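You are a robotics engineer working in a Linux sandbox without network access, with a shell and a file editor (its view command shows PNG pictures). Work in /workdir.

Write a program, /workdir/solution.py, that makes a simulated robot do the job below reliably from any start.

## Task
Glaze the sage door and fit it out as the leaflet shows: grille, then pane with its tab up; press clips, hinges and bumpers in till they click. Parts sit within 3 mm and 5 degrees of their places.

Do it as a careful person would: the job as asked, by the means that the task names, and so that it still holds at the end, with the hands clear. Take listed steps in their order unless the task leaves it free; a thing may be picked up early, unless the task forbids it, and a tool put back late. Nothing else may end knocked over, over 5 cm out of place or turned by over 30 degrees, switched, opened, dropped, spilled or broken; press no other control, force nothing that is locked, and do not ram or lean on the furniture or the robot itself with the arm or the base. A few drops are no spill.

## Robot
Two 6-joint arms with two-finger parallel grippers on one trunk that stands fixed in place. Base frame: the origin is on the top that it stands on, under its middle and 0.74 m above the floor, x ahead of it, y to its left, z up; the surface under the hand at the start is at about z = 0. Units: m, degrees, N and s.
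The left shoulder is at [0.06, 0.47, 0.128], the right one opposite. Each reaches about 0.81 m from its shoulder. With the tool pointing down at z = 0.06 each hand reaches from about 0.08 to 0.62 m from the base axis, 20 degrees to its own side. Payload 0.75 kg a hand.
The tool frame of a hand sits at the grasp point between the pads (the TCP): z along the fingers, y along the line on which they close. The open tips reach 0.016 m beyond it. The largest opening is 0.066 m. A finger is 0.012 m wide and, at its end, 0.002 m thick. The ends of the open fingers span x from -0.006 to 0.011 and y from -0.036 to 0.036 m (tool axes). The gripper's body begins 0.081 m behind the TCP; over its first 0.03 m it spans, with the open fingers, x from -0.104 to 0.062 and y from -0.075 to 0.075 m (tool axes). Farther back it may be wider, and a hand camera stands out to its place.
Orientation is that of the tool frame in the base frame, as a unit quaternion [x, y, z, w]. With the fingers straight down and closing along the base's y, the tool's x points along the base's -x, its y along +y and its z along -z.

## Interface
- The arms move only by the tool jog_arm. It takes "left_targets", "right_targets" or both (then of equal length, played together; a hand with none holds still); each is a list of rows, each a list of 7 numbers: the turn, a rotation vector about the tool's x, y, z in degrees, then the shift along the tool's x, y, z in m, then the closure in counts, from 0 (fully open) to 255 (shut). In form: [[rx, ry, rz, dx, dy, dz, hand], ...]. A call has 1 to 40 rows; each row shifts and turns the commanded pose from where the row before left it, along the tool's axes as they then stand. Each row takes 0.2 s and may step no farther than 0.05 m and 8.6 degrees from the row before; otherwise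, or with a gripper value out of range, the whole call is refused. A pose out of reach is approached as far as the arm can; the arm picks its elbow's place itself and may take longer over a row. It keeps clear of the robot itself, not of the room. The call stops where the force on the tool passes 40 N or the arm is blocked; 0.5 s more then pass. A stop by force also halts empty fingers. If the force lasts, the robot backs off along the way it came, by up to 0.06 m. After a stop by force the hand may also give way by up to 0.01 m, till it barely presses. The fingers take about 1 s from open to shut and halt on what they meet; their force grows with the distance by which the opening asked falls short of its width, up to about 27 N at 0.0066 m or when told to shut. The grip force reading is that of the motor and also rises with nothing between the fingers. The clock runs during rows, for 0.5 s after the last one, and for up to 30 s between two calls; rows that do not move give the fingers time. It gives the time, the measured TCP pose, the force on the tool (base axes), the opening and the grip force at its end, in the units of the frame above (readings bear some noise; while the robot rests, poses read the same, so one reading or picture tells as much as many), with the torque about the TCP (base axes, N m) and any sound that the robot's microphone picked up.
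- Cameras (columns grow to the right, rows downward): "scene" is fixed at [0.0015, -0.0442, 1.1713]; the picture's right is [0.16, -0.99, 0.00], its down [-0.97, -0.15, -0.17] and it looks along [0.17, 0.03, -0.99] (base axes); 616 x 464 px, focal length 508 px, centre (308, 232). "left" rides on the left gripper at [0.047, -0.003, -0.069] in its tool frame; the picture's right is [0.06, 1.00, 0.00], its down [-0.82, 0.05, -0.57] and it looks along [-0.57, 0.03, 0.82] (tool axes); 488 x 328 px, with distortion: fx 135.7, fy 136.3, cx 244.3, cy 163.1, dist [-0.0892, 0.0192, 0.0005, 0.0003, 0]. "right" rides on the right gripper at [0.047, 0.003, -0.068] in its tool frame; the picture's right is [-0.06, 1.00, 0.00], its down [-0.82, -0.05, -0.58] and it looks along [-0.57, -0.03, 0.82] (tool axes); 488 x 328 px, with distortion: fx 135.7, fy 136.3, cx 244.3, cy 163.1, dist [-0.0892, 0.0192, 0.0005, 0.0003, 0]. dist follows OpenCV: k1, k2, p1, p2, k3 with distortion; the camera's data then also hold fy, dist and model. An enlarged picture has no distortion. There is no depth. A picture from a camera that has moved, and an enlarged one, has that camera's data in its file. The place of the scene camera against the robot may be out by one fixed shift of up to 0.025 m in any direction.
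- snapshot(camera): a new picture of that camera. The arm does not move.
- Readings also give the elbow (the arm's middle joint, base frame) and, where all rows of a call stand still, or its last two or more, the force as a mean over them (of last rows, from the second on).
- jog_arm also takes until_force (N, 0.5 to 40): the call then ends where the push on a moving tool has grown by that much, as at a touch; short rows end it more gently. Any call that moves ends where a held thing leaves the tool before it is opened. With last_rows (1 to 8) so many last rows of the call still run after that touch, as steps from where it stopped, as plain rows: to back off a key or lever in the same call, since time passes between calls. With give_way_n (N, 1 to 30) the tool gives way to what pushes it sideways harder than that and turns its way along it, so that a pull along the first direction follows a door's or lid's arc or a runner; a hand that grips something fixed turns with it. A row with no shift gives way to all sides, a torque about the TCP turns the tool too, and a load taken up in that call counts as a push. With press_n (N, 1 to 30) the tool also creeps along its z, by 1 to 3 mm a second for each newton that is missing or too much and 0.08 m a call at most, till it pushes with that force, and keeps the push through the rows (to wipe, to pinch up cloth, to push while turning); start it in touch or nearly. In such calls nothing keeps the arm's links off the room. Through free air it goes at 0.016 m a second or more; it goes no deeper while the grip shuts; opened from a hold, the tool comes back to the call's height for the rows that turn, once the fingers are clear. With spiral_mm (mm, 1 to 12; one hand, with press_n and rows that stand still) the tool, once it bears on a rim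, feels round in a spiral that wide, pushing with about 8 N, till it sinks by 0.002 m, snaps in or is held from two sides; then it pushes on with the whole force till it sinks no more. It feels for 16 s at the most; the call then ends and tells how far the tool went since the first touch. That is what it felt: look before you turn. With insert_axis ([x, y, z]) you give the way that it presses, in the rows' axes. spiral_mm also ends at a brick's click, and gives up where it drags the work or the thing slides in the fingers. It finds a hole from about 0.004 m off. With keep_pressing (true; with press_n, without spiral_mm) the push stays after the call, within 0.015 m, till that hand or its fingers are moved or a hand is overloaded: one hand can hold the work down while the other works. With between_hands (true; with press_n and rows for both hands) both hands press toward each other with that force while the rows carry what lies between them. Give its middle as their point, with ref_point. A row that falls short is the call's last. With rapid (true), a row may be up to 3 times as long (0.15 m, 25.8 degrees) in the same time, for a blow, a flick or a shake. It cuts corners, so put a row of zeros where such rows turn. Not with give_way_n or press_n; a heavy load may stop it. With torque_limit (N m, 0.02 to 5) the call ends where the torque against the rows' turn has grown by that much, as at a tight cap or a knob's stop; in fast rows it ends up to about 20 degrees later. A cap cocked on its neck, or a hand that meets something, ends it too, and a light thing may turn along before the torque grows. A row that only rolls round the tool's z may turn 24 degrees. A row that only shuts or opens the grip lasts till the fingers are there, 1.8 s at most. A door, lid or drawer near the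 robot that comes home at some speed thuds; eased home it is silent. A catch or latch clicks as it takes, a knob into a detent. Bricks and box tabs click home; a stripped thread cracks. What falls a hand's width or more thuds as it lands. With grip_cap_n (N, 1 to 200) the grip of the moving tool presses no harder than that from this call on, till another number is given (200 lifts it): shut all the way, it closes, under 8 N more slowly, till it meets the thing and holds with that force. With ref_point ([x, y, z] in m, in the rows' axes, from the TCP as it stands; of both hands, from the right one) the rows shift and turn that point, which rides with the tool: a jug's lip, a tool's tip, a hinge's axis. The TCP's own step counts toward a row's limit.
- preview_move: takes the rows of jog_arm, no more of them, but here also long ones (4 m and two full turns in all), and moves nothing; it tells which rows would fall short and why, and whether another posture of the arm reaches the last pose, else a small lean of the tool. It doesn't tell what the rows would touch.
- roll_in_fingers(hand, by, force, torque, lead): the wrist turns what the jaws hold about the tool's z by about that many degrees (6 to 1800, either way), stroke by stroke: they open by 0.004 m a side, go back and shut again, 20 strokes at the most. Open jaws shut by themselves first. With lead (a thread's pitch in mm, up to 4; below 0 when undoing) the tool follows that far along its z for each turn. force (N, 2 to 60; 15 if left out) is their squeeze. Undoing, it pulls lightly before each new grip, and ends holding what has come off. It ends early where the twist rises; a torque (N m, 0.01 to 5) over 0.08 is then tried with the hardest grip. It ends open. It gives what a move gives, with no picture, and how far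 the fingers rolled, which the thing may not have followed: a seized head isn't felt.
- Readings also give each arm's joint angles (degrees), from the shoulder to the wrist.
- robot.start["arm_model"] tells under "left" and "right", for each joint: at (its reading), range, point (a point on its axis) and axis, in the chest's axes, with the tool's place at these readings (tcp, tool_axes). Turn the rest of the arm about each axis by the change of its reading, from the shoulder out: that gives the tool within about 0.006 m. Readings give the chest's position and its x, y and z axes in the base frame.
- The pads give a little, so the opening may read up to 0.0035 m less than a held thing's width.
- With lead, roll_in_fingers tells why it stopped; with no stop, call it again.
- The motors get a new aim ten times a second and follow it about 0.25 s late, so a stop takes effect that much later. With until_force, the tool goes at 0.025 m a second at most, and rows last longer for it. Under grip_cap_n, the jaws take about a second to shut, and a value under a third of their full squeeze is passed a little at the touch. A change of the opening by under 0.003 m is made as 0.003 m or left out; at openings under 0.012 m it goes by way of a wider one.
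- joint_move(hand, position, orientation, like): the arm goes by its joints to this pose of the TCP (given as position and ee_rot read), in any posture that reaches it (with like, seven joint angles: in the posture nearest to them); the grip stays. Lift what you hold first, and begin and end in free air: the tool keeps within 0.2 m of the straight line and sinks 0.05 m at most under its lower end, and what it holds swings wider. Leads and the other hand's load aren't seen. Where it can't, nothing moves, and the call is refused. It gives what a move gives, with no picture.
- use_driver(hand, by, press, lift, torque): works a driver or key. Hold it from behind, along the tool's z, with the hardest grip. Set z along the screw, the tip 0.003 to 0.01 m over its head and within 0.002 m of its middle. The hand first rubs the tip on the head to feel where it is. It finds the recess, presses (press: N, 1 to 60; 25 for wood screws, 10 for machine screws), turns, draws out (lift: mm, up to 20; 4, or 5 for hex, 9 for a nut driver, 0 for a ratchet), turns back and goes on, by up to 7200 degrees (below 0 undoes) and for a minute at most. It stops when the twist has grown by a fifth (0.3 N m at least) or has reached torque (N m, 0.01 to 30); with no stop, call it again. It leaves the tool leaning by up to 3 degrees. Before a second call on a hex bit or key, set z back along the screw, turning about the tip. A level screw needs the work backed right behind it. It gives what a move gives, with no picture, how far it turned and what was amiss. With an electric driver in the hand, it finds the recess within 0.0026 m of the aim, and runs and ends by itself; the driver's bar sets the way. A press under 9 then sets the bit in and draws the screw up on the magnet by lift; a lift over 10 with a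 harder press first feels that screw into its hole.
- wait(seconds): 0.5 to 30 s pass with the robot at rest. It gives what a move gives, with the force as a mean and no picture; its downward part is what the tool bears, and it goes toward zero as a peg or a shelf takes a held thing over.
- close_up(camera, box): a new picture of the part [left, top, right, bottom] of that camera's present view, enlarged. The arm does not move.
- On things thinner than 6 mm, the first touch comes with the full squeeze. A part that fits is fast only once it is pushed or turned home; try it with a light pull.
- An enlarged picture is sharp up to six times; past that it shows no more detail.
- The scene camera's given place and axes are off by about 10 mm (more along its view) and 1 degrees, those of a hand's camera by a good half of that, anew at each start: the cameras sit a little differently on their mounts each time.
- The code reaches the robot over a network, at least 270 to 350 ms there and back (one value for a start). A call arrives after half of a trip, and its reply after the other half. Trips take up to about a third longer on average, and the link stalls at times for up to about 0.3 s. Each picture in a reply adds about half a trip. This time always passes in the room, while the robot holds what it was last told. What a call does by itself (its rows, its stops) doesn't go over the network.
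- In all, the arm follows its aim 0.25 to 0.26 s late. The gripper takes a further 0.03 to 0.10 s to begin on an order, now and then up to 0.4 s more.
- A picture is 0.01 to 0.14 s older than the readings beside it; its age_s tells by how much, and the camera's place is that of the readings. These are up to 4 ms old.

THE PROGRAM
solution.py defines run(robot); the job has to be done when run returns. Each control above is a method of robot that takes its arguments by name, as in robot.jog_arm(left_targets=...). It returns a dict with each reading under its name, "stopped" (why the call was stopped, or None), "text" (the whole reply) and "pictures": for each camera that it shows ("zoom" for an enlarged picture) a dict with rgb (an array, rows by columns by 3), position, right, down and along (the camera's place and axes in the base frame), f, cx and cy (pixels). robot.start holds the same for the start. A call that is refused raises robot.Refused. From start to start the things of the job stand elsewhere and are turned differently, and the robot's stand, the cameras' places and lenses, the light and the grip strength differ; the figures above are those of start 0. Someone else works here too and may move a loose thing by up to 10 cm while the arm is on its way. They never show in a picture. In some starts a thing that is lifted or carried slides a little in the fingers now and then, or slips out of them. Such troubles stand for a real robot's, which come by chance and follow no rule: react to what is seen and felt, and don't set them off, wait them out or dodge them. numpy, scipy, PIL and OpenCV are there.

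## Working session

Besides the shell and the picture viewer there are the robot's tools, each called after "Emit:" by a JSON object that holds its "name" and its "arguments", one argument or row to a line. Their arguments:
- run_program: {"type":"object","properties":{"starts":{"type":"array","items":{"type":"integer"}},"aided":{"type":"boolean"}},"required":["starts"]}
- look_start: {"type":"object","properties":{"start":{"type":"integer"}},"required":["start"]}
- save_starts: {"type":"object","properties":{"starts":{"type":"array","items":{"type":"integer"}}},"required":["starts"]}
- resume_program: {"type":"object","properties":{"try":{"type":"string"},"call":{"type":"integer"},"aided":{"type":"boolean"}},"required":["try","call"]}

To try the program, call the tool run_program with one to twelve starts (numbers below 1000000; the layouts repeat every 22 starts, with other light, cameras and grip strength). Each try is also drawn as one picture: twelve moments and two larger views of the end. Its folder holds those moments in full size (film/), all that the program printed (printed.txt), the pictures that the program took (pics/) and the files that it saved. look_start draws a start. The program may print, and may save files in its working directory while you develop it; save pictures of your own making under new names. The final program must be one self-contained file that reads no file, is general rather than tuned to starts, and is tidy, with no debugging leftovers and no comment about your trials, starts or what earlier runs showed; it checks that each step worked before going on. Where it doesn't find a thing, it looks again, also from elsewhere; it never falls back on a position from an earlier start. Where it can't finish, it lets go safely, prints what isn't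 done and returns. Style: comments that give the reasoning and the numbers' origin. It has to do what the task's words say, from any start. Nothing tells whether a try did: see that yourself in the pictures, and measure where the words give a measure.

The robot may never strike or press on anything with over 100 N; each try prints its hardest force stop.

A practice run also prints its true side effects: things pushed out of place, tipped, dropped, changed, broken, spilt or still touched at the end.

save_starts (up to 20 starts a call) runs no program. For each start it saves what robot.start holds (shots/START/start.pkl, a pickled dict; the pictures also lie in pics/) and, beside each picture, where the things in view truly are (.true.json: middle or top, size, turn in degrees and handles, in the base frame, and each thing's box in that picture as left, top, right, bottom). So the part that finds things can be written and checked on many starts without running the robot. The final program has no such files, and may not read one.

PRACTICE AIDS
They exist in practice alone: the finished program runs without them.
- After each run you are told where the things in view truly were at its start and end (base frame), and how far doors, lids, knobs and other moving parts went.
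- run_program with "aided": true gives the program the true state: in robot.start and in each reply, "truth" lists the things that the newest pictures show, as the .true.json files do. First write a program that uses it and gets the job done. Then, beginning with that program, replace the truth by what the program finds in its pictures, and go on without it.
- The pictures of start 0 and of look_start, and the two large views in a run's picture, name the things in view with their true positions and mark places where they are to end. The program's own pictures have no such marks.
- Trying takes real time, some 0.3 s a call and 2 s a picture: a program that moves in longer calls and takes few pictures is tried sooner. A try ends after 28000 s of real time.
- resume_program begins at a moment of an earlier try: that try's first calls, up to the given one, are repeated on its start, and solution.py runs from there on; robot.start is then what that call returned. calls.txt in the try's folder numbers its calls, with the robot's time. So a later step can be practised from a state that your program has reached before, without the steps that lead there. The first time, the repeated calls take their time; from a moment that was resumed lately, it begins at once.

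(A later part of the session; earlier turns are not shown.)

View /workdir/tmp/a.png

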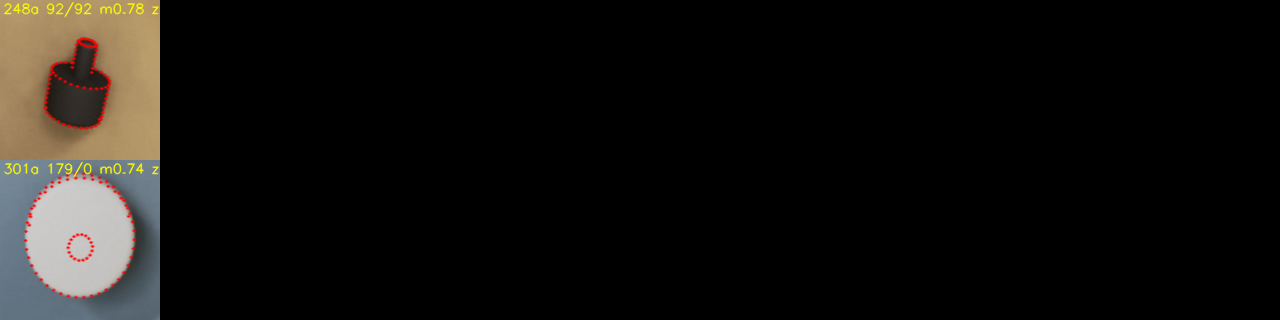

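```bash
cd /workdir && ls -la src && wc -l src/*.py && cat build.py dev.py
```

```text
total 84
drwxr-xr-x 2 agent agent  4096 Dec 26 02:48 .
drwxr-xr-x 9 agent agent  4096 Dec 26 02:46 ..
-rw-r--r-- 1 agent agent  2431 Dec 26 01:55 a_geometry.py
-rw-r--r-- 1 agent agent  6957 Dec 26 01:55 b_fit.py
-rw-r--r-- 1 agent agent  4127 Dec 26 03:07 c_door.py
-rw-r--r-- 1 agent agent  5779 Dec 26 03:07 ca_shapes.py
-rw-r--r-- 1 agent agent  8843 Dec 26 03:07 cb_find.py
-rw-r--r-- 1 agent agent  2883 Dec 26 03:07 d_room.py
-rw-r--r-- 1 agent agent 16483 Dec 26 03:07 e_arm.py
-rw-r--r-- 1 agent agent  3755 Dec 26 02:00 f_calibration.py
-rw-r--r-- 1 agent agent  4931 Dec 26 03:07 g_cell.py
   99 src/a_geometry.py
  139 src/b_fit.py
   90 src/c_door.py
   99 src/ca_shapes.py
  176 src/cb_find.py
   47 src/d_room.py
  307 src/e_arm.py
   76 src/f_calibration.py
  106 src/g_cell.py
 1139 total
import sys,glob
parts=sorted(glob.glob('src/*.py'))
s=''.join(open(p).read() for p in parts)
open('lib.py','w').write(s)
for extra in sys.argv[1:]: s+='\n\n'+open(extra).read()
open('solution.py','w').write(s)
compile(s,'solution.py','exec')
# ---- development helpers (never part of the final program)
import pickle, time, traceback
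LOG = open('log.txt', 'w')
def say(*a):
    def f(x):
        if isinstance(x, np.ndarray): return np.array2string(x, precision=2, suppress_small=True, max_line_width=250)
        if isinstance(x, float): return '%.3f' % x
        return str(x)
    LOG.write(' '.join(f(x) for x in a) + '\n'); LOG.flush()
class Spy:
    def __init__(s, robot): s.r = robot; s.start = robot.start; s.Refused = robot.Refused; s.n = 0; s.last = robot.start; s.calls = open('mycalls.txt', 'w'); s.truth = {}
    def __getattr__(s, name):
        def call(**k):
            r = getattr(s.r, name)(**k); s.n += 1
            if name != 'close_up': s.last = r
            if 'truth' in r: s.truth = r['truth']
            opts = {a: (len(b) if a.endswith('targets') else b) for a, b in k.items()}
            side = 'left' if 'left_targets' in k else 'right'
            extra = {a: b for a, b in r.items() if a not in s.start and a not in ('truth',)}
            s.calls.write(f"{s.n} {name} {opts} " + (f"t={r.get('time')} p={r.get(side+'_position')} F={r.get(side+'_ft_force')} w={r.get(side+'_width')} g={r.get(side+'_grasp_force')} stop={r.get('stopped')} {extra}" if name != 'close_up' else '') + '\n'); s.calls.flush()
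            return r
        return call
def keep(view, tag, **extra):
    d = dict(rgb=view.raw, f=view.f, centre=view.centre, camera=view.camera, hidden=view.hidden.copy(), width=view.width, side=view.arm.side, mount=view.arm.mount(), n=view.arm.robot.n, **extra)
    pickle.dump(d, open('v%03d_%s.pkl' % (view.arm.robot.n, tag), 'wb'))
_init = View.__init__
def _init2(s, picture, camera): _init(s, picture, camera); s.raw = picture['rgb']
View.__init__ = _init2
_sight = Cell.sight_door
def _sight2(s, view, rough=False):
    f = fit_door(view, s.door, rough); e = step_between(s.door, f.T)
    say('door', view.arm.side, view.arm.robot.n, 'share', f.share, f.count, 'mm', e[:3] * 1e3, 'deg', np.degrees(e[3:]))
    return _sight(s, view, rough)
Cell.sight_door = _sight2
def save_state(cell, name='state.pkl'):
    pickle.dump(dict(door=cell.door, n=cell.left.robot.n, start={k: v for k, v in cell.left.robot.start.items() if k != 'pictures'},
        arms=[{k: v for k, v in vars(a).items() if k not in ('robot', 'room')} for a in cell.arms],
        sightings=[(cell.arms.index(s[0]),) + s[1:] for s in cell.calibration.sightings]), open(name, 'wb'))
def load_state(robot, name):
    S = pickle.load(open(name, 'rb')); robot.start = S['start']; cell = Cell(robot)
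    for a, d in zip(cell.arms, S['arms']): vars(a).update(d)
    cell.calibration.door = S['door']; cell.calibration.sightings = [(cell.arms[s[0]],) + s[1:] for s in S['sightings']]; cell.fence_door()
    robot.n = S['n']
    return cell
```

```bash
cd /workdir && cat src/a_geometry.py src/b_fit.py src/c_door.py
```

```text
import cv2
import numpy as np

X, Y, Z = np.eye(3)
DOWN = np.diag([-1.0, 1.0, -1.0])      # tool axes with the fingers straight down


class Trouble(Exception):
    """A step did not work; the text says what was seen or felt."""


# ---------------------------------------------------------------- geometry
# Poses are 4 x 4 matrices. Lengths are in m; angles are in radians unless named degrees.

def rot(vector):
    return cv2.Rodrigues(np.asarray(vector, float))[0]


def rotvec(R):
    half = np.array([R[2, 1] - R[1, 2], R[0, 2] - R[2, 0], R[1, 0] - R[0, 1]]) / 2
    if np.trace(R) > 2.999:             # OpenCV rounds tiny turns to nothing
        return half
    return cv2.Rodrigues(np.ascontiguousarray(R))[0].ravel()


def pose(R=np.eye(3), p=(0, 0, 0)):
    T = np.eye(4)
    T[:3, :3], T[:3, 3] = R, p
    return T


def shift(*p):
    return pose(p=np.ravel(p))


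def turn(axis, degrees):
    return pose(rot(np.asarray(axis) * np.radians(degrees)))


def inv(T):
    return pose(T[:3, :3].T, -T[:3, :3].T @ T[:3, 3])


def apply(T, points):
    return np.asarray(points) @ T[:3, :3].T + T[:3, 3]


def stepped(T, x):
    """T shifted by x[:3] and turned by x[3:], both in its own axes."""
    return T @ pose(rot(x[3:]), x[:3])


def step_between(A, B):
    """The x for which stepped(A, x) is B."""
    D = inv(A) @ B
    return np.r_[D[:3, 3], rotvec(D[:3, :3])]


def blend(A, B, share):
    return stepped(A, step_between(A, B) * share)


def norm(v):
    return float(np.linalg.norm(v))


def unit(v):
    return np.asarray(v, float) / max(norm(v), 1e-12)


def cross(a, b):
    return np.array([a[1] * b[2] - a[2] * b[1], a[2] * b[0] - a[0] * b[2], a[0] * b[1] - a[1] * b[0]])


def angle_about(axis, a, b):
    """The turn about axis that takes a toward b."""
    return np.arctan2(axis @ cross(a, b), a @ b - (a @ axis) * (b @ axis))


def degrees_between(a, b):
    return float(np.degrees(np.arccos(np.clip(unit(a) @ unit(b), -1, 1))))


def heading(v):
    return float(np.degrees(np.arctan2(v[1], v[0])))


def wrapped(a):
    return (a + np.pi) % (2 * np.pi) - np.pi


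def spread(mm, degrees):
    """Standard deviations of a pose (3 shifts, 3 turns), from mm and degrees."""
    return np.r_[np.broadcast_to(mm, 3) / 1000.0, np.radians(np.broadcast_to(degrees, 3))]


def quaternion_matrix(q):
    q = unit(q) * (1 if q[3] >= 0 else -1)
    return rot(unit(q[:3]) * 2 * np.arctan2(norm(q[:3]), q[3]))


# ---------------------------------------------------------------- pictures and edge fitting

class View:
    """An enlarged, hence undistorted, picture with the pose of its camera."""

    def __init__(self, picture, camera):
        self.rgb = cv2.GaussianBlur(picture["rgb"].astype(np.float32), (0, 0), 0.6)
        self.f = picture["f"]
        self.centre = np.array([picture["cx"], picture["cy"]]) - 0.5
        self.camera = camera
        self.hidden = np.zeros(self.rgb.shape[:2], np.uint8)    # 1 where the fingers or a load block the view

    def pixels(self, points, T=np.eye(4)):
        """Where points of a thing at pose T show in the picture."""
        q = apply(inv(self.camera) @ T, points)
        return q[..., :2] / np.maximum(q[..., 2:], 1e-3) * self.f + self.centre

    def on_level(self, pixel, z):
        """The point at height z that a pixel shows."""
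        ray = self.camera[:3, :3] @ np.r_[(np.asarray(pixel) - self.centre) / self.f, 1]
        return self.camera[:3, 3] + ray * (z - self.camera[2, 3]) / min(ray[2], -1e-3)

    def sample(self, image, uv):
        uv = np.clip(uv, -9e3, 9e3).astype(np.float32)
        return cv2.remap(image, uv[..., 0], uv[..., 1], cv2.INTER_LINEAR, borderMode=cv2.BORDER_REPLICATE)

    def shows(self, uv, margin=2):
        rows, columns = self.hidden.shape
        inside = (uv > margin).all(-1) & (uv < [columns - 1 - margin, rows - 1 - margin]).all(-1)
        at = np.where(inside[..., None], uv, 0).round().astype(int)
        return inside & (self.hidden[at[..., 1], at[..., 0]] == 0)

    def outline(self, points, T=np.eye(4), grow=0):
        """A mask of the convex outline of some points."""
        mask = np.zeros_like(self.hidden)
        hull = cv2.convexHull(np.clip(self.pixels(points, T), -9e3, 9e3).round().astype(np.int32))
        cv2.fillConvexPoly(mask, hull, 1)
        if grow:
            cv2.polylines(mask, [hull], True, 1, 2 * grow)
        return mask

    def hide(self, points, T=np.eye(4), grow=3):
        self.hidden |= self.outline(points, T, grow)

    def top_view(self, image, centre, half, cell):
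        """The level plane through centre, laid flat with rows along x; and where that is seen."""
        x, y = (np.arange(-h, h + cell / 2, cell) for h in half)
        grid = np.stack(np.meshgrid(x, y, [0.0], indexing="ij"), -1)[:, :, 0] + centre
        uv = self.pixels(grid)
        return self.sample(image, uv), self.shows(uv), grid


def line(a, b, gap=0.003):
    """Points along an edge, each with the edge's direction: rows of 6 numbers."""
    a, b = np.array(a, float), np.array(b, float)
    count = max(2, round(norm(b - a) / gap))
    share = (np.arange(count)[:, None] + 0.5) / count
    return np.hstack([a + share * (b - a), np.tile(unit(b - a), (count, 1))])


def ring(centre, radius, count):
    a = (np.arange(count) + 0.5) * 2 * np.pi / count
    return np.c_[centre + radius * np.c_[np.cos(a), np.sin(a), 0 * a], -np.sin(a), np.cos(a), 0 * a]


def sides(hx, hy, z, centre=(0, 0), gap=0.004):
    """The four edges of a level rectangle, anticlockwise from the one that faces +x."""
    corners = [(centre[0] + a * hx, centre[1] + b * hy, z) for a, b in ((1, -1), (1, 1), (-1, 1), (-1, -1))]
    return [line(corners[k], corners[(k + 1) % 4], gap) for k in range(4)]


class Fit:
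    """A fitted pose, its information matrix, and the share and count of edge points that agree."""

    def __init__(self, T, information=np.zeros((6, 6)), share=0.0, count=0):
        self.T, self.information, self.share, self.count = T, information, share, count


def edges_near(view, image, edges, T, reach, least):
    """Looks across each edge of a model for brightness steps within reach pixels.

    A colour image gives steps of any kind; a one-channel image only rises toward the inside of
    an anticlockwise outline. Returns the points, their pixels and normals, and each step's
    offset and strength."""
    uv = view.pixels(edges[:, :3], T)
    along = view.pixels(edges[:, :3] + 1e-4 * edges[:, 3:], T) - uv
    normal = along[:, ::-1] * [1, -1] / (np.linalg.norm(along, axis=1, keepdims=True) + 1e-12)
    seen = view.shows(uv)
    points, uv, normal = edges[seen, :3], uv[seen], normal[seen]
    if len(points) < 4:
        return None
    offsets = np.arange(-reach - 1, reach + 1.01, 0.5)
    path = uv[:, None] + offsets[:, None] * normal[:, None]
    profile = view.sample(image, path)
    slope = profile[:, 2:] - profile[:, :-2]
    if image.ndim == 3:
        slope = np.linalg.norm(slope, axis=2)
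    a, b, c = slope[:, :-2], slope[:, 1:-1], slope[:, 2:]
    peak = (b > a) & (b >= c) & (b > least) & view.shows(path[:, 2:-2], 1)
    where = offsets[2:-2] + peak * 0.25 * (a - c) / np.minimum(a - 2 * b + c, -1e-6)
    return points, uv, normal, where, np.where(peak, np.minimum(b, 8 * least), 0)


def fit_edges(views, model, T, prior, reaches, feature=None, least=4.0, expected=None):
    """Moves pose T till the edges of model(eye) lie on steps in the views.

    prior holds the standard deviations about the expected pose. The search narrows through
    reaches (pixels); stray steps get little weight (Cauchy), and as neighbouring points share
    their errors, four count as one."""
    expected = T if expected is None else expected
    stiffness = np.diag(1 / prior ** 2)
    images = [feature(view) if feature else view.rgb for view in views]
    for reach in reaches:
        found = [(view, edges_near(view, image, model(apply(inv(T), view.camera[:3, 3])), T, reach, least))
                 for view, image in zip(views, images)]
        found = [(view, *steps) for view, steps in found if steps]
        if not found:
            return Fit(T)
        for _ in range(3):
            information, pull, agree = np.zeros((6, 6)), np.zeros(6), []
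            for view, points, uv, normal, where, strength in found:
                relative = inv(view.camera) @ T
                q = apply(relative, points)
                off = where - ((view.pixels(points, T) - uv) * normal).sum(1)[:, None]
                merit = strength * np.exp(-0.5 * (off / (0.6 * reach)) ** 2)
                hit = merit.max(1) > 0
                off = off[np.arange(len(off)), merit.argmax(1)] * hit
                per_metre = np.c_[normal, -(normal * q[:, :2]).sum(1) / q[:, 2]] * view.f / q[:, 2:]
                per_metre = per_metre @ relative[:3, :3]
                J = np.c_[per_metre, np.cross(points, per_metre)]
                weight = hit / (1 + (off / max(0.3, reach / 4)) ** 2) / max(0.3, reach / 3) ** 2 / 4
                information += J.T @ (J * weight[:, None])
                pull += J.T @ (weight * off)
                agree.append(hit & (abs(off) < max(0.8, reach / 2)))
            T = stepped(T, np.linalg.solve(information + stiffness, pull - stiffness @ step_between(expected, T)))
    agree = np.concatenate(agree)
    return Fit(T, information, float(agree.mean()), int(agree.sum()))


# ---------------------------------------------------------------- the door
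# Measured in close-ups. Origin: the middle of its upper face; x runs toward the hinge side.

DOOR_TOP = 0.050                        # its upper face over the table
DOOR_HALF = (0.120, 0.165)
DOOR_THICK = 0.020
REBATE_HALF = (0.0728, 0.1178)
REBATE_DEEP = 0.012
WINDOW_HALF = (0.0648, 0.1098)
JIG_HALF = (0.150, 0.197)
JIG_TOP = 0.012
CLIP_HOLES = [(0.0795, 0.0), (0.0, 0.1245), (0.0, -0.1245), (-0.0795, 0.0)]
CUP_HOLES = [(0.0975, 0.100), (0.0975, -0.100)]
BUMPER_HOLES = [(-0.103, 0.148), (-0.103, -0.148)]
DOOR_FACE = np.vstack(
    sides(*DOOR_HALF, 0) + sides(*REBATE_HALF, 0)
    + sides(0.011, 0.025, 0, (-0.100, -0.055))                                   # the blue label
    + [ring((*c, 0), 0.0029, 12) for c in CLIP_HOLES] + [ring((*c, 0), 0.0025, 12) for c in BUMPER_HOLES]
    + [ring((*c, 0), 0.0177, 24) for c in CUP_HOLES]
    + [ring((0.088, c[1] + side, 0), 0.0042, 12) for c in CUP_HOLES for side in (-0.024, 0.024)])


def door_face(eye):
    return DOOR_FACE


def door_outline(eye):
    """The border of all that is green, which takes in whichever walls face the eye."""
    edges = []
    for k, out in enumerate((X, Y, -X, -Y)):
        far = eye @ out
        edges.append(sides(*DOOR_HALF, -DOOR_THICK if far > DOOR_HALF[k % 2] else 0)[k])
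        if far < WINDOW_HALF[k % 2]:
            inner = sides(*WINDOW_HALF, -DOOR_THICK)[k]
        elif (far - REBATE_HALF[k % 2]) * REBATE_DEEP > eye[2] * (REBATE_HALF[0] - WINDOW_HALF[0]):
            inner = sides(*REBATE_HALF, 0)[k]
        else:
            inner = sides(*WINDOW_HALF, -REBATE_DEEP)[k]
        edges.append(inner * [1, 1, 1, -1, -1, -1])
    return np.vstack(edges)


def sage(view):
    """0 to 100: greener than wood (redder) and than the table (bluer)."""
    r, g, b = cv2.split(view.rgb)
    green = np.minimum((g - r) / (g + r + 10) + 0.03, (g - b) / (g + b + 10) - 0.02)
    return cv2.GaussianBlur(np.clip(green * 20, 0, 1) * 100, (0, 0), 1)


def search_frame(view, image, inside, guess, reach, turns, cell=0.004):
    """Slides and turns a flat pattern over a view of the level of pose guess.

    inside(x, y) is +1 where the image should be 100, -1 where it should be 0, else 0.
    Returns the best pose and its score, which is 1 for a full match."""
    size = 0.24
    flat, seen, grid = view.top_view(image, guess[:3, 3], np.add(reach, [size, size]), cell)
    flat = ((flat / 50 - 1) * seen).astype(np.float32)
    steps = round(size / cell)
    x, y = np.meshgrid(*[np.arange(-steps, steps + 1) * cell] * 2, indexing="ij")
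    best = (guess, -1.0)
    for degrees in turns:
        R = turn(Z, degrees + heading(guess[:3, 0]))[:3, :3]
        pattern = inside(R[0, 0] * x + R[1, 0] * y, R[0, 1] * x + R[1, 1] * y).astype(np.float32)
        pattern = np.where(pattern > 0, 0.5 / (pattern > 0).sum(), 0.5 * pattern / (pattern < 0).sum())
        score = cv2.matchTemplate(flat, pattern.astype(np.float32), cv2.TM_CCORR)
        i, j = np.unravel_index(score.argmax(), score.shape)
        if score[i, j] > best[1]:
            best = (pose(R, grid[i + steps, j + steps]), float(score[i, j]))
    return best


def door_pattern(x, y):
    def within(half, more=0.0):
        return (abs(x) < half[0] + more) & (abs(y) < half[1] + more)
    frame = within(DOOR_HALF) & ~within(WINDOW_HALF)
    return 2.0 * frame - (within(DOOR_HALF, 0.025) & ~within(WINDOW_HALF, -0.025))


def fit_door(view, guess, rough):
    """The door's pose in a view; rough if the guess may be centimetres and degrees off."""
    fit = fit_edges([view], door_face, guess, spread(1.5, 0.4), (4, 3, 2, 1.5, 1))
    if rough and fit.share < 0.93:
        prior = spread(25, 4)
        for start in (guess, search_frame(view, sage(view), door_pattern, guess, (0.05, 0.05), range(-9, 10, 3))[0]):
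            start = fit_edges([view], door_outline, start, prior, (20, 14, 10, 7, 5), sage, 10, guess).T
            other = fit_edges([view], door_face, start, prior, (4, 3, 2, 1.5, 1), expected=guess)
            fit = max(fit, other, key=lambda f: f.share)
    return fit
```

```bash
cd /workdir && cat src/ca_shapes.py src/cb_find.py src/d_room.py
```

```text
# ---------------------------------------------------------------- the parts' shapes

def box(x, y, z, rounding=0.0):
    """A box from its ranges in mm: centre, half sizes, False, and its edges.

    An edge point has 10 numbers: its place on the core inside the rounding, its direction,
    the way out of the solid, and the rounding."""
    ranges = np.array([x, y, z]) / 1000
    centre, half, r = ranges.mean(1), np.ptp(ranges, axis=1) / 2, rounding / 1000
    edges = []
    for along, a, b in ((X, Y, Z), (Y, Z, X), (Z, X, Y)):
        for out in (a + b, a - b, b - a, -a - b):
            ends = [centre + (out + way * along) * (half - r) for way in (-1, 1)]
            if norm(ends[0] - ends[1]) > 0.003:
                points = line(*ends, max(0.002, half.max() / 30))
                edges.append(np.c_[points, np.tile([*unit(out), r], (len(points), 1))])
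    return centre, half, False, np.vstack(edges)


def rod(radius, z, rounding=(0.0, 0.0), at=(0, 0)):
    """An upright cylinder, likewise, with the rounding of its lower and upper rim."""
    centre, half = np.r_[at, np.mean(z)] / 1000, np.array([radius, radius, np.ptp(z) / 2]) / 1000
    edges = []
    for way, r in zip((-1, 1), np.array(rounding) / 1000):
        points = ring(centre + way * (half[2] - r) * Z, half[0] - r, int(12 + 2.5 * radius))
        edges.append(np.c_[points, (np.cross(points[:, 3:], Z) + way * Z) / np.sqrt(2), np.full(len(points), r)])
    return centre, half, True, np.vstack(edges)


class Shape:
    """A part made of boxes and rods, with marks (edge points) on its faces."""

    def __init__(self, *solids, marks=np.zeros((0, 6))):
        self.solids, self.marks = solids, marks
        self.corners = [e[:, :3] + e[:, 6:9] * e[:, 9:] for *_, e in solids]
        self.points = np.vstack(self.corners)

    def edges(self, eye):
        """The edges and outlines that show from eye, a point in the part's frame."""
        found, owners = [self.marks], [np.full(len(self.marks), -1)]
        for k, (centre, half, is_rod, e) in enumerate(self.solids):
            # A rounded edge shows where the line of sight grazes it.
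            graze = np.cross(e[:, 3:6], eye - e[:, :3])
            graze /= np.linalg.norm(graze, axis=1, keepdims=True) + 1e-12
            lean = (graze * e[:, 6:9]).sum(1, keepdims=True)
            own = [np.c_[e[:, :3] + e[:, 9:] * np.where(abs(lean) > 0.707, graze * np.sign(lean), e[:, 6:9]), e[:, 3:6]]]
            if is_rod and half[2] > 0.002 and degrees_between(eye - centre, Z) % 170 > 12:
                across = unit(cross(Z, eye - centre)) * half[0]
                own += [line(p - 0.8 * half[2] * Z, p + 0.8 * half[2] * Z, 0.001) for p in (centre - across, centre + across)]
            found.append(np.vstack(own))
            owners.append(np.full(len(found[-1]), k))
        found, owners = np.vstack(found), np.concatenate(owners)
        ray = eye - found[:, :3] + 1e-9
        hidden = np.zeros(len(found), bool)
        for k, (centre, half, is_rod, e) in enumerate(self.solids):
            own = ((owners == k) | (owners < 0))[:, None]
            p, h = found[:, :3] - centre, np.maximum(half + np.where(own, -0.45 * e[:, 9].max() - 5e-5, 5e-5), 0)
            ends = np.array([-h - p, h - p]) / ray
            near, far = ends.min(0).max(1), ends.max(0).min(1)
            if is_rod:
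                a, b = (ray[:, :2] ** 2).sum(1), (p[:, :2] * ray[:, :2]).sum(1)
                root = np.sqrt(np.maximum(b * b - a * ((p[:, :2] ** 2).sum(1) - h[:, 0] ** 2), 0))
                near, far = np.maximum(near, (-b - root) / a), np.minimum(far, (root - b) / a)
            hidden |= far > np.maximum(near, 0)
        return found[~hidden]

    def mask(self, view, T, grow=0):
        return np.max([view.outline(corners, T, grow) for corners in self.corners], axis=0)


# All measured in close-ups from several sides, in mm. The origin of a fitting lies in the face
# that meets the door, with its stem or cup along -z; that of grille and pane in their upper face.
GRILLE = Shape(*[box((-117, 117), (y - w, y + w), (-8, 0)) for y, w in ((-67.5, 4.5), (0, 7), (67.5, 4.5))],
               *[box((x - w, x + w), (-72, 72), (-8, 0)) for x, w in ((-112.5, 4.5), (-37.7, 7), (37.7, 7), (112.5, 4.5))])
TAB = Shape(box((-18, 18), (-24, 24), (0, 0.2)), box((-18, 18), (-0.8, 0.8), (0, 26)))
PANE = Shape(box((-117, 117), (-72, 72), (-4, 0)), *TAB.solids)
CLIP = Shape(rod(12, (0, 9), (0, 1.1)), rod(2.6, (-8.5, 0), (0.5, 0)))
BUMPER = Shape(rod(6.5, (0, 9), (0, 0.8)), rod(2.2, (-7, 0), (0.8, 0)))
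HINGE = Shape(box((-4.5, 64.5), (-8.1, 8.1), (8, 23.6), 1.3), rod(17.5, (-10.7, 0.5)),
              box((-6.5, 6), (-6, 6), (-5, 12.8), 1.2),
              *[box((-18.5, -0.5), (y - 9, y + 9), (0, 1.2), 0.3) for y in (-24, 24)],
              *[rod(3.9, (-10, 0), (1, 0), (-9.5, y)) for y in (-24, 24)],
              marks=np.vstack([ring((x, 0, 0.0241), 0.0039, 14) for x in (0.024, 0.050)]
                              + [ring((-0.0095, y, 0.0018), 0.0036, 12) for y in (-0.024, 0.024)]
                              + [ring((0, 0, 0.0005), 0.0157, 40)]))
# The door's frame as four bars, each with a lip under the rebate: ranges of x, y and z.
FRAME = [(x, y, z) for (a, b), z in ((REBATE_HALF, (-REBATE_DEEP, 0)), (WINDOW_HALF, (-DOOR_THICK, -REBATE_DEEP)))
         for c, d in [DOOR_HALF]
         for x, y in (((a, c), (-d, d)), ((-c, -a), (-d, d)), ((-c, c), (b, d)), ((-c, c), (-d, -b)))]


def hide_frame(view, door):
    """Masks the door's frame, which may hide what lies lower."""
    for ranges in FRAME:
        corners = apply(door, np.stack(np.meshgrid(*ranges), -1).reshape(-1, 3))
        if apply(inv(view.camera), corners)[:, 2].min() > 0.005:
            view.hidden |= view.outline(corners, grow=2)


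# ---------------------------------------------------------------- finding parts
# Colour tests run from 0 to 100. They go by ratios, as light and colour cast vary.

def ramp(value, low, high):
    return np.clip((value - low) / (high - low), 0, 1)


def greyness(view):
    """0 to 1: neither as warm as wood, as cold as the table nor as green as the door."""
    r, g, b = cv2.split(np.log(cv2.GaussianBlur(view.rgb, (0, 0), 0.8) + 10))
    return ramp(abs(r - b - 0.1), 0.33, 0.18) * ramp(g - r, 0.09, 0.04)


def lightness(view):
    light = view.rgb.max(2)
    return light / np.median(light[view.hidden == 0])


def whiteness(view):
    return 100 * greyness(view) * ramp(lightness(view), 0.7, 1.05)


def blackness(view):
    return 100 * np.maximum(greyness(view) * ramp(lightness(view), 0.75, 0.55), ramp(lightness(view), 0.3, 0.2))


def blueness(view):
    """The pane's tab is a far deeper blue than the table."""
    r, g, b = cv2.split(np.log(view.rgb + 10))
    return 100 * ramp(b - (r + g) / 2, 0.35, 0.6)


class Kind:
    """A kind of part: its shape, the ways it comes to rest (pitch and roll in degrees), and its
    colour test with the radius of a disc that it fills however it lies."""

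    def __init__(self, name, shape, rests, tint=None, core=0.0, symmetry=360, lean=7):
        self.name, self.shape, self.rests, self.tint, self.core = name, shape, rests, tint, core
        self.round = all(solid[2] for solid in shape.solids)
        self.symmetry, self.lean = symmetry, lean
        self.middle = (shape.points.min(0) + shape.points.max(0)) / 2
        self.radius = float(np.linalg.norm(shape.points - self.middle, axis=1).max())

    def attitudes(self, pitch, roll=0):
        yaws = [0] if self.round and pitch % 180 == 0 else range(0, self.symmetry, 20 if self.round else 10)
        return [turn(Z, yaw) @ turn(Y, pitch) @ turn(X, roll) for yaw in yaws]


def edge_directions(image, blur):
    """Each pixel's edge direction as a vector of twice its angle; 1 long on a clear edge."""
    dx, dy = (cv2.Sobel(np.log(image + 20), cv2.CV_32F, *order) / 8 for order in ((0, 1), (1, 0)))
    doubled = np.dstack([(dx * dx - dy * dy).sum(2), 2 * (dx * dy).sum(2)])
    return cv2.GaussianBlur(doubled / ((dx * dx + dy * dy).sum(2, keepdims=True) + 0.003), (0, 0), blur)


def search(view, kind, spot, reach, attitudes):
    """Slides the part's edges and colour, in each attitude, over the level of spot.
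    Returns the best score and pose."""
    eye = view.camera[:3, 3]
    cell = max(kind.radius / (16 if kind.round else 24), 1.2 * norm(eye - spot) / view.f)
    size = int(1.3 * kind.radius / cell) + 2
    half = [round(reach / cell + size) * cell] * 2
    flat, seen, grid = view.top_view(view.rgb, spot, half, cell)
    tint = view.top_view(kind.tint(view), spot, half, cell)[0] / 100 - 0.5 if kind.round else 0 * seen
    image = (np.dstack([edge_directions(flat, 1.2), tint]) * seen[..., None]).astype(np.float32)

    def cells(points, T):
        rays = apply(T, points) - eye
        return (eye - spot + rays * (spot[2] - eye[2]) / rays[:, 2:])[:, :2] / cell + size
    found = []
    for attitude in attitudes:
        T = shift(spot) @ attitude @ shift(-kind.middle)
        edges = kind.shape.edges(apply(inv(T), eye))
        at = cells(edges[:, :3], T)
        angle = 2 * np.arctan2(*(cells(edges[:, :3] + 1e-4 * edges[:, 3:], T) - at).T[::-1])
        pattern = np.zeros((2 * size + 1, 2 * size + 1, 3), np.float32)
        for corners in kind.shape.corners if kind.round else []:
            cv2.fillConvexPoly(pattern, cv2.convexHull(cells(corners, T)[:, ::-1].round().astype(np.int32)), (0, 0, 0.4))
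        i, j = np.clip(at.round().astype(int), 0, 2 * size).T
        pattern[i, j, :2] = -np.c_[np.cos(angle), np.sin(angle)]
        score = cv2.matchTemplate(image, pattern, cv2.TM_CCORR) / norm(pattern)
        i, j = np.unravel_index(score.argmax(), score.shape)
        found.append((float(score[i, j]), shift(grid[i + size, j + size] - spot) @ T))
    return max(found, key=lambda item: item[0])


def peaks(score, grid, least, apart):
    """The places where a score is highest, best first."""
    found = []
    while score.max() > least:
        found.append(grid[np.unravel_index(score.argmax(), score.shape)])
        score = np.where(np.linalg.norm(grid - found[-1], axis=2) < apart, 0, score)
    return found


def patches(view, kind, centre, half, cell=0.0015):
    """The middles of the patches of this kind's colour and size, on the level of centre."""
    flat, seen, grid = view.top_view(kind.tint(view), centre, (half, half), cell)
    core = kind.core / cell
    x = np.arange(-int(3 * core), int(3 * core) + 1)
    far = np.hypot(*np.meshgrid(x, x)) / core
    inner, outer = far < 1, (far > 2.2) & (far < 3)
    score = cv2.filter2D(flat * seen / 100, -1, inner / inner.sum() - 1.5 * outer / outer.sum())
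    return peaks(score, grid, 0.4, 2.2 * kind.core)


def refine(views, kind, T, mm, degrees, expected=None):
    """Fits a part that is within about so many mm and degrees of pose T, and rates it in the last view."""
    view = views[-1]
    per_mm = view.f / norm(view.camera[:3, 3] - T[:3, 3]) / 1000
    first = np.clip(per_mm * np.max(mm), 3, 16)
    reaches = np.geomspace(first, 1.5, int(np.log(first / 1.5) / 0.35) + 2)
    fit = fit_edges(views, kind.shape.edges, T, spread(mm, degrees), reaches, expected=expected)
    fit.merit = fit.share
    if kind.round and fit.count:
        fit.merit = (fit.share + likeness(view, kind, fit.T, per_mm)) / 2
    return fit


def likeness(view, kind, T, per_mm):
    """Up to 1 if a plain part's outline holds all of its colour, and edges within it show where
    it has them and nowhere else. That tells a clip that stands from one that is upside down."""
    def grown(mask, mm):
        return cv2.dilate(mask.astype(np.uint8), np.ones((2 * round(mm * per_mm) + 1,) * 2)) > 0
    inside, seen = kind.shape.mask(view, T) > 0, view.hidden == 0
    near = grown(inside, 3) & seen
    tint = kind.tint(view)[near] / 100
    filled = np.minimum(tint, inside[near]).sum() / (np.maximum(tint, inside[near]).sum() + 1)
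    uv = view.pixels(kind.shape.edges(apply(inv(T), view.camera[:3, 3]))[:, :3], T)
    edges = np.zeros_like(inside)
    edges[tuple(uv[view.shows(uv)].round().astype(int).T[::-1])] = True
    busy = np.hypot(*np.gradient(cv2.GaussianBlur(view.rgb.mean(2), (0, 0), 1))) * per_mm > 8
    stray = (busy & seen & ~grown(edges | ~inside, 1.2)).sum() / ((inside & seen).sum() + 1)
    missing = (edges & ~grown(busy, 0.6)).sum() / (edges.sum() + 1)
    return filled - min(0.4, 6 * stray) - 0.7 * missing


def improve(views, kind, T, mm, degrees, tries=6):
    """Like refine, but starts afresh from a little aside while the fit is poor, as it may have
    settled on a neighbouring edge or a shadow."""
    best = refine(views, kind, T, mm, degrees)
    for jitter in np.random.default_rng(0).normal(size=(tries, 6)):
        if best.merit > 0.7:
            break
        start = stepped(best.T, 0.6 * jitter * spread(mm, degrees))
        best = max(best, refine(views, kind, start, mm, degrees), key=lambda fit: fit.merit)
    return best


def identify(view, kind, spot, reach, tries=6):
    """The best fit of such a part, however it lies, within reach of spot."""
    def doubt(T):
        return (2 + 8 * norm(T[:2, 2]), 2, 9) if kind.round else kind.lean
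    mm = max(4, 100 * kind.radius)
    starts = [search(view, kind, spot, reach, kind.attitudes(*rest))[1] for rest in kind.rests]
    best = max((refine([view], kind, T, mm, doubt(T)) for T in starts), key=lambda fit: fit.merit)
    return max(best, improve([view], kind, best.T, mm, doubt(best.T), tries), key=lambda fit: fit.merit)


def sightings(view, kind, centre, half, wanted):
    """Fits to whatever looks like this kind of part in a square, at the spots that are wanted."""
    if kind.core:
        spots = [spot for spot in patches(view, kind, centre, half) if wanted(spot)][:10]
    else:
        # Too shiny or too thin for a patch. Each tile is searched as it looks from the camera.
        count = round(half / kind.radius)
        tiles = (np.mgrid[:count, :count, :1].reshape(3, -1).T * 2 + (1 - count, 1 - count, 0)) * half / count
        found = [search(view, kind, centre + tile, half / count, kind.attitudes(*kind.rests[0])) for tile in tiles]
        spots = [apply(T, kind.middle) for score, T in sorted(found, key=lambda item: -item[0]) if score > 2]
        spots = [spot for spot in spots if wanted(spot)][:2]
    fits = [identify(view, kind, spot, 0.3 * kind.radius, 0 if kind.round else 2) for spot in spots]
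    for fit in fits:                    # a glimpse at the picture's edge proves less
        fit.merit *= 0.4 + 0.6 * view.shows(view.pixels(kind.shape.points, fit.T)).mean()
    return fits


# ---------------------------------------------------------------- keeping clear

TIP = np.array([0.0035, 0.0, 0.0158])   # the middle of the fingertips in the tool frame
# The hand's shape, measured in pictures of one hand by the other's camera.
# Cuts through a finger: z, then the range of x, then the range of y from the gripping face.
FINGER_CUTS = np.array([(0.0158, -0.0015, 0.0085, 0.0, 0.002), (-0.0242, -0.0156, 0.0163, 0.004, 0.020),
                        (-0.0550, -0.0270, 0.0300, 0.006, 0.029), (-0.0810, -0.0200, 0.0220, 0.008, 0.030)])
# Lines across the body: x, z and half their length along y. Rail, camera, and the block opposite.
BODY = np.array([(x, y, z) for x, z, half in
                 ((-36, -81, 75), (30, -81, 75), (-36, -105, 75), (30, -105, 75), (54, -72, 8), (62, -86, 8),
                  (-60, -100, 23), (-90, -87, 23), (-103, -93, 23), (-111, -118, 23), (-72, -138, 23))
                 for y in np.linspace(-half, half, 2 + half // 12)]) / 1000


def finger_shape(width):
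    """Points on the outside of both fingers, in the tool frame, closest together near the tips."""
    behind = TIP[2] - np.r_[0:30:2.5, 30:60:5, 60, 75, 90] / 1000
    cuts = np.array([np.interp(-behind, -FINGER_CUTS[:, 0], column) for column in FINGER_CUTS.T]).T
    return np.array([(x, side * (width / 2 + y), z) for z, x0, x1, *ys in cuts
                     for x in (x0, (x0 + x1) / 2, x1) for y in ys for side in (-1, 1)])


class Room:
    """What stands about, as boxes under names: a pose and three half sizes each."""

    def __init__(self):
        self.boxes = {}
        self.put("table", np.eye(4), [((-2, 2), (-2, 2), (-1, 0))])
        self.put("pole", np.eye(4), [((-0.07, 0.03), (-0.035, 0.035), (0, 1)), ((-0.05, 0.05), (-0.05, 0.05), (0, 0.03))])
        self.put("arms' feet", np.eye(4), [((-0.145, 0.165), (y - 0.105, y + 0.105), (0, 0.09)) for y in (-0.47, 0.47)])

    def put(self, name, T, boxes):
        """Each box is three ranges along the axes of pose T."""
        self.boxes[name] = [(inv(T @ shift(np.mean(ranges, 1))), np.ptp(ranges, axis=1) / 2) for ranges in boxes]

    def gap(self, points, skip=()):
        """The least distance from the points to any box; below 0 inside one."""
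        points = np.atleast_2d(points)
        middle = (points.min(0) + points.max(0)) / 2
        boxes = [box for name in self.boxes if name not in skip for box in self.boxes[name]]
        into, half = (np.array(column) for column in zip(*boxes))
        near = np.linalg.norm(np.maximum(abs(into[:, :3, :3] @ middle + into[:, :3, 3]) - half, 0), axis=1)
        near = near < near.min() + norm(np.ptp(points, axis=0)) + 1e-6
        out = abs(points @ into[near, :3, :3].transpose(0, 2, 1) + into[near, None, :3, 3]) - half[near, None]
        return float((np.sqrt((np.maximum(out, 0) ** 2).sum(2)) + np.minimum(out.max(2), 0)).min())
```

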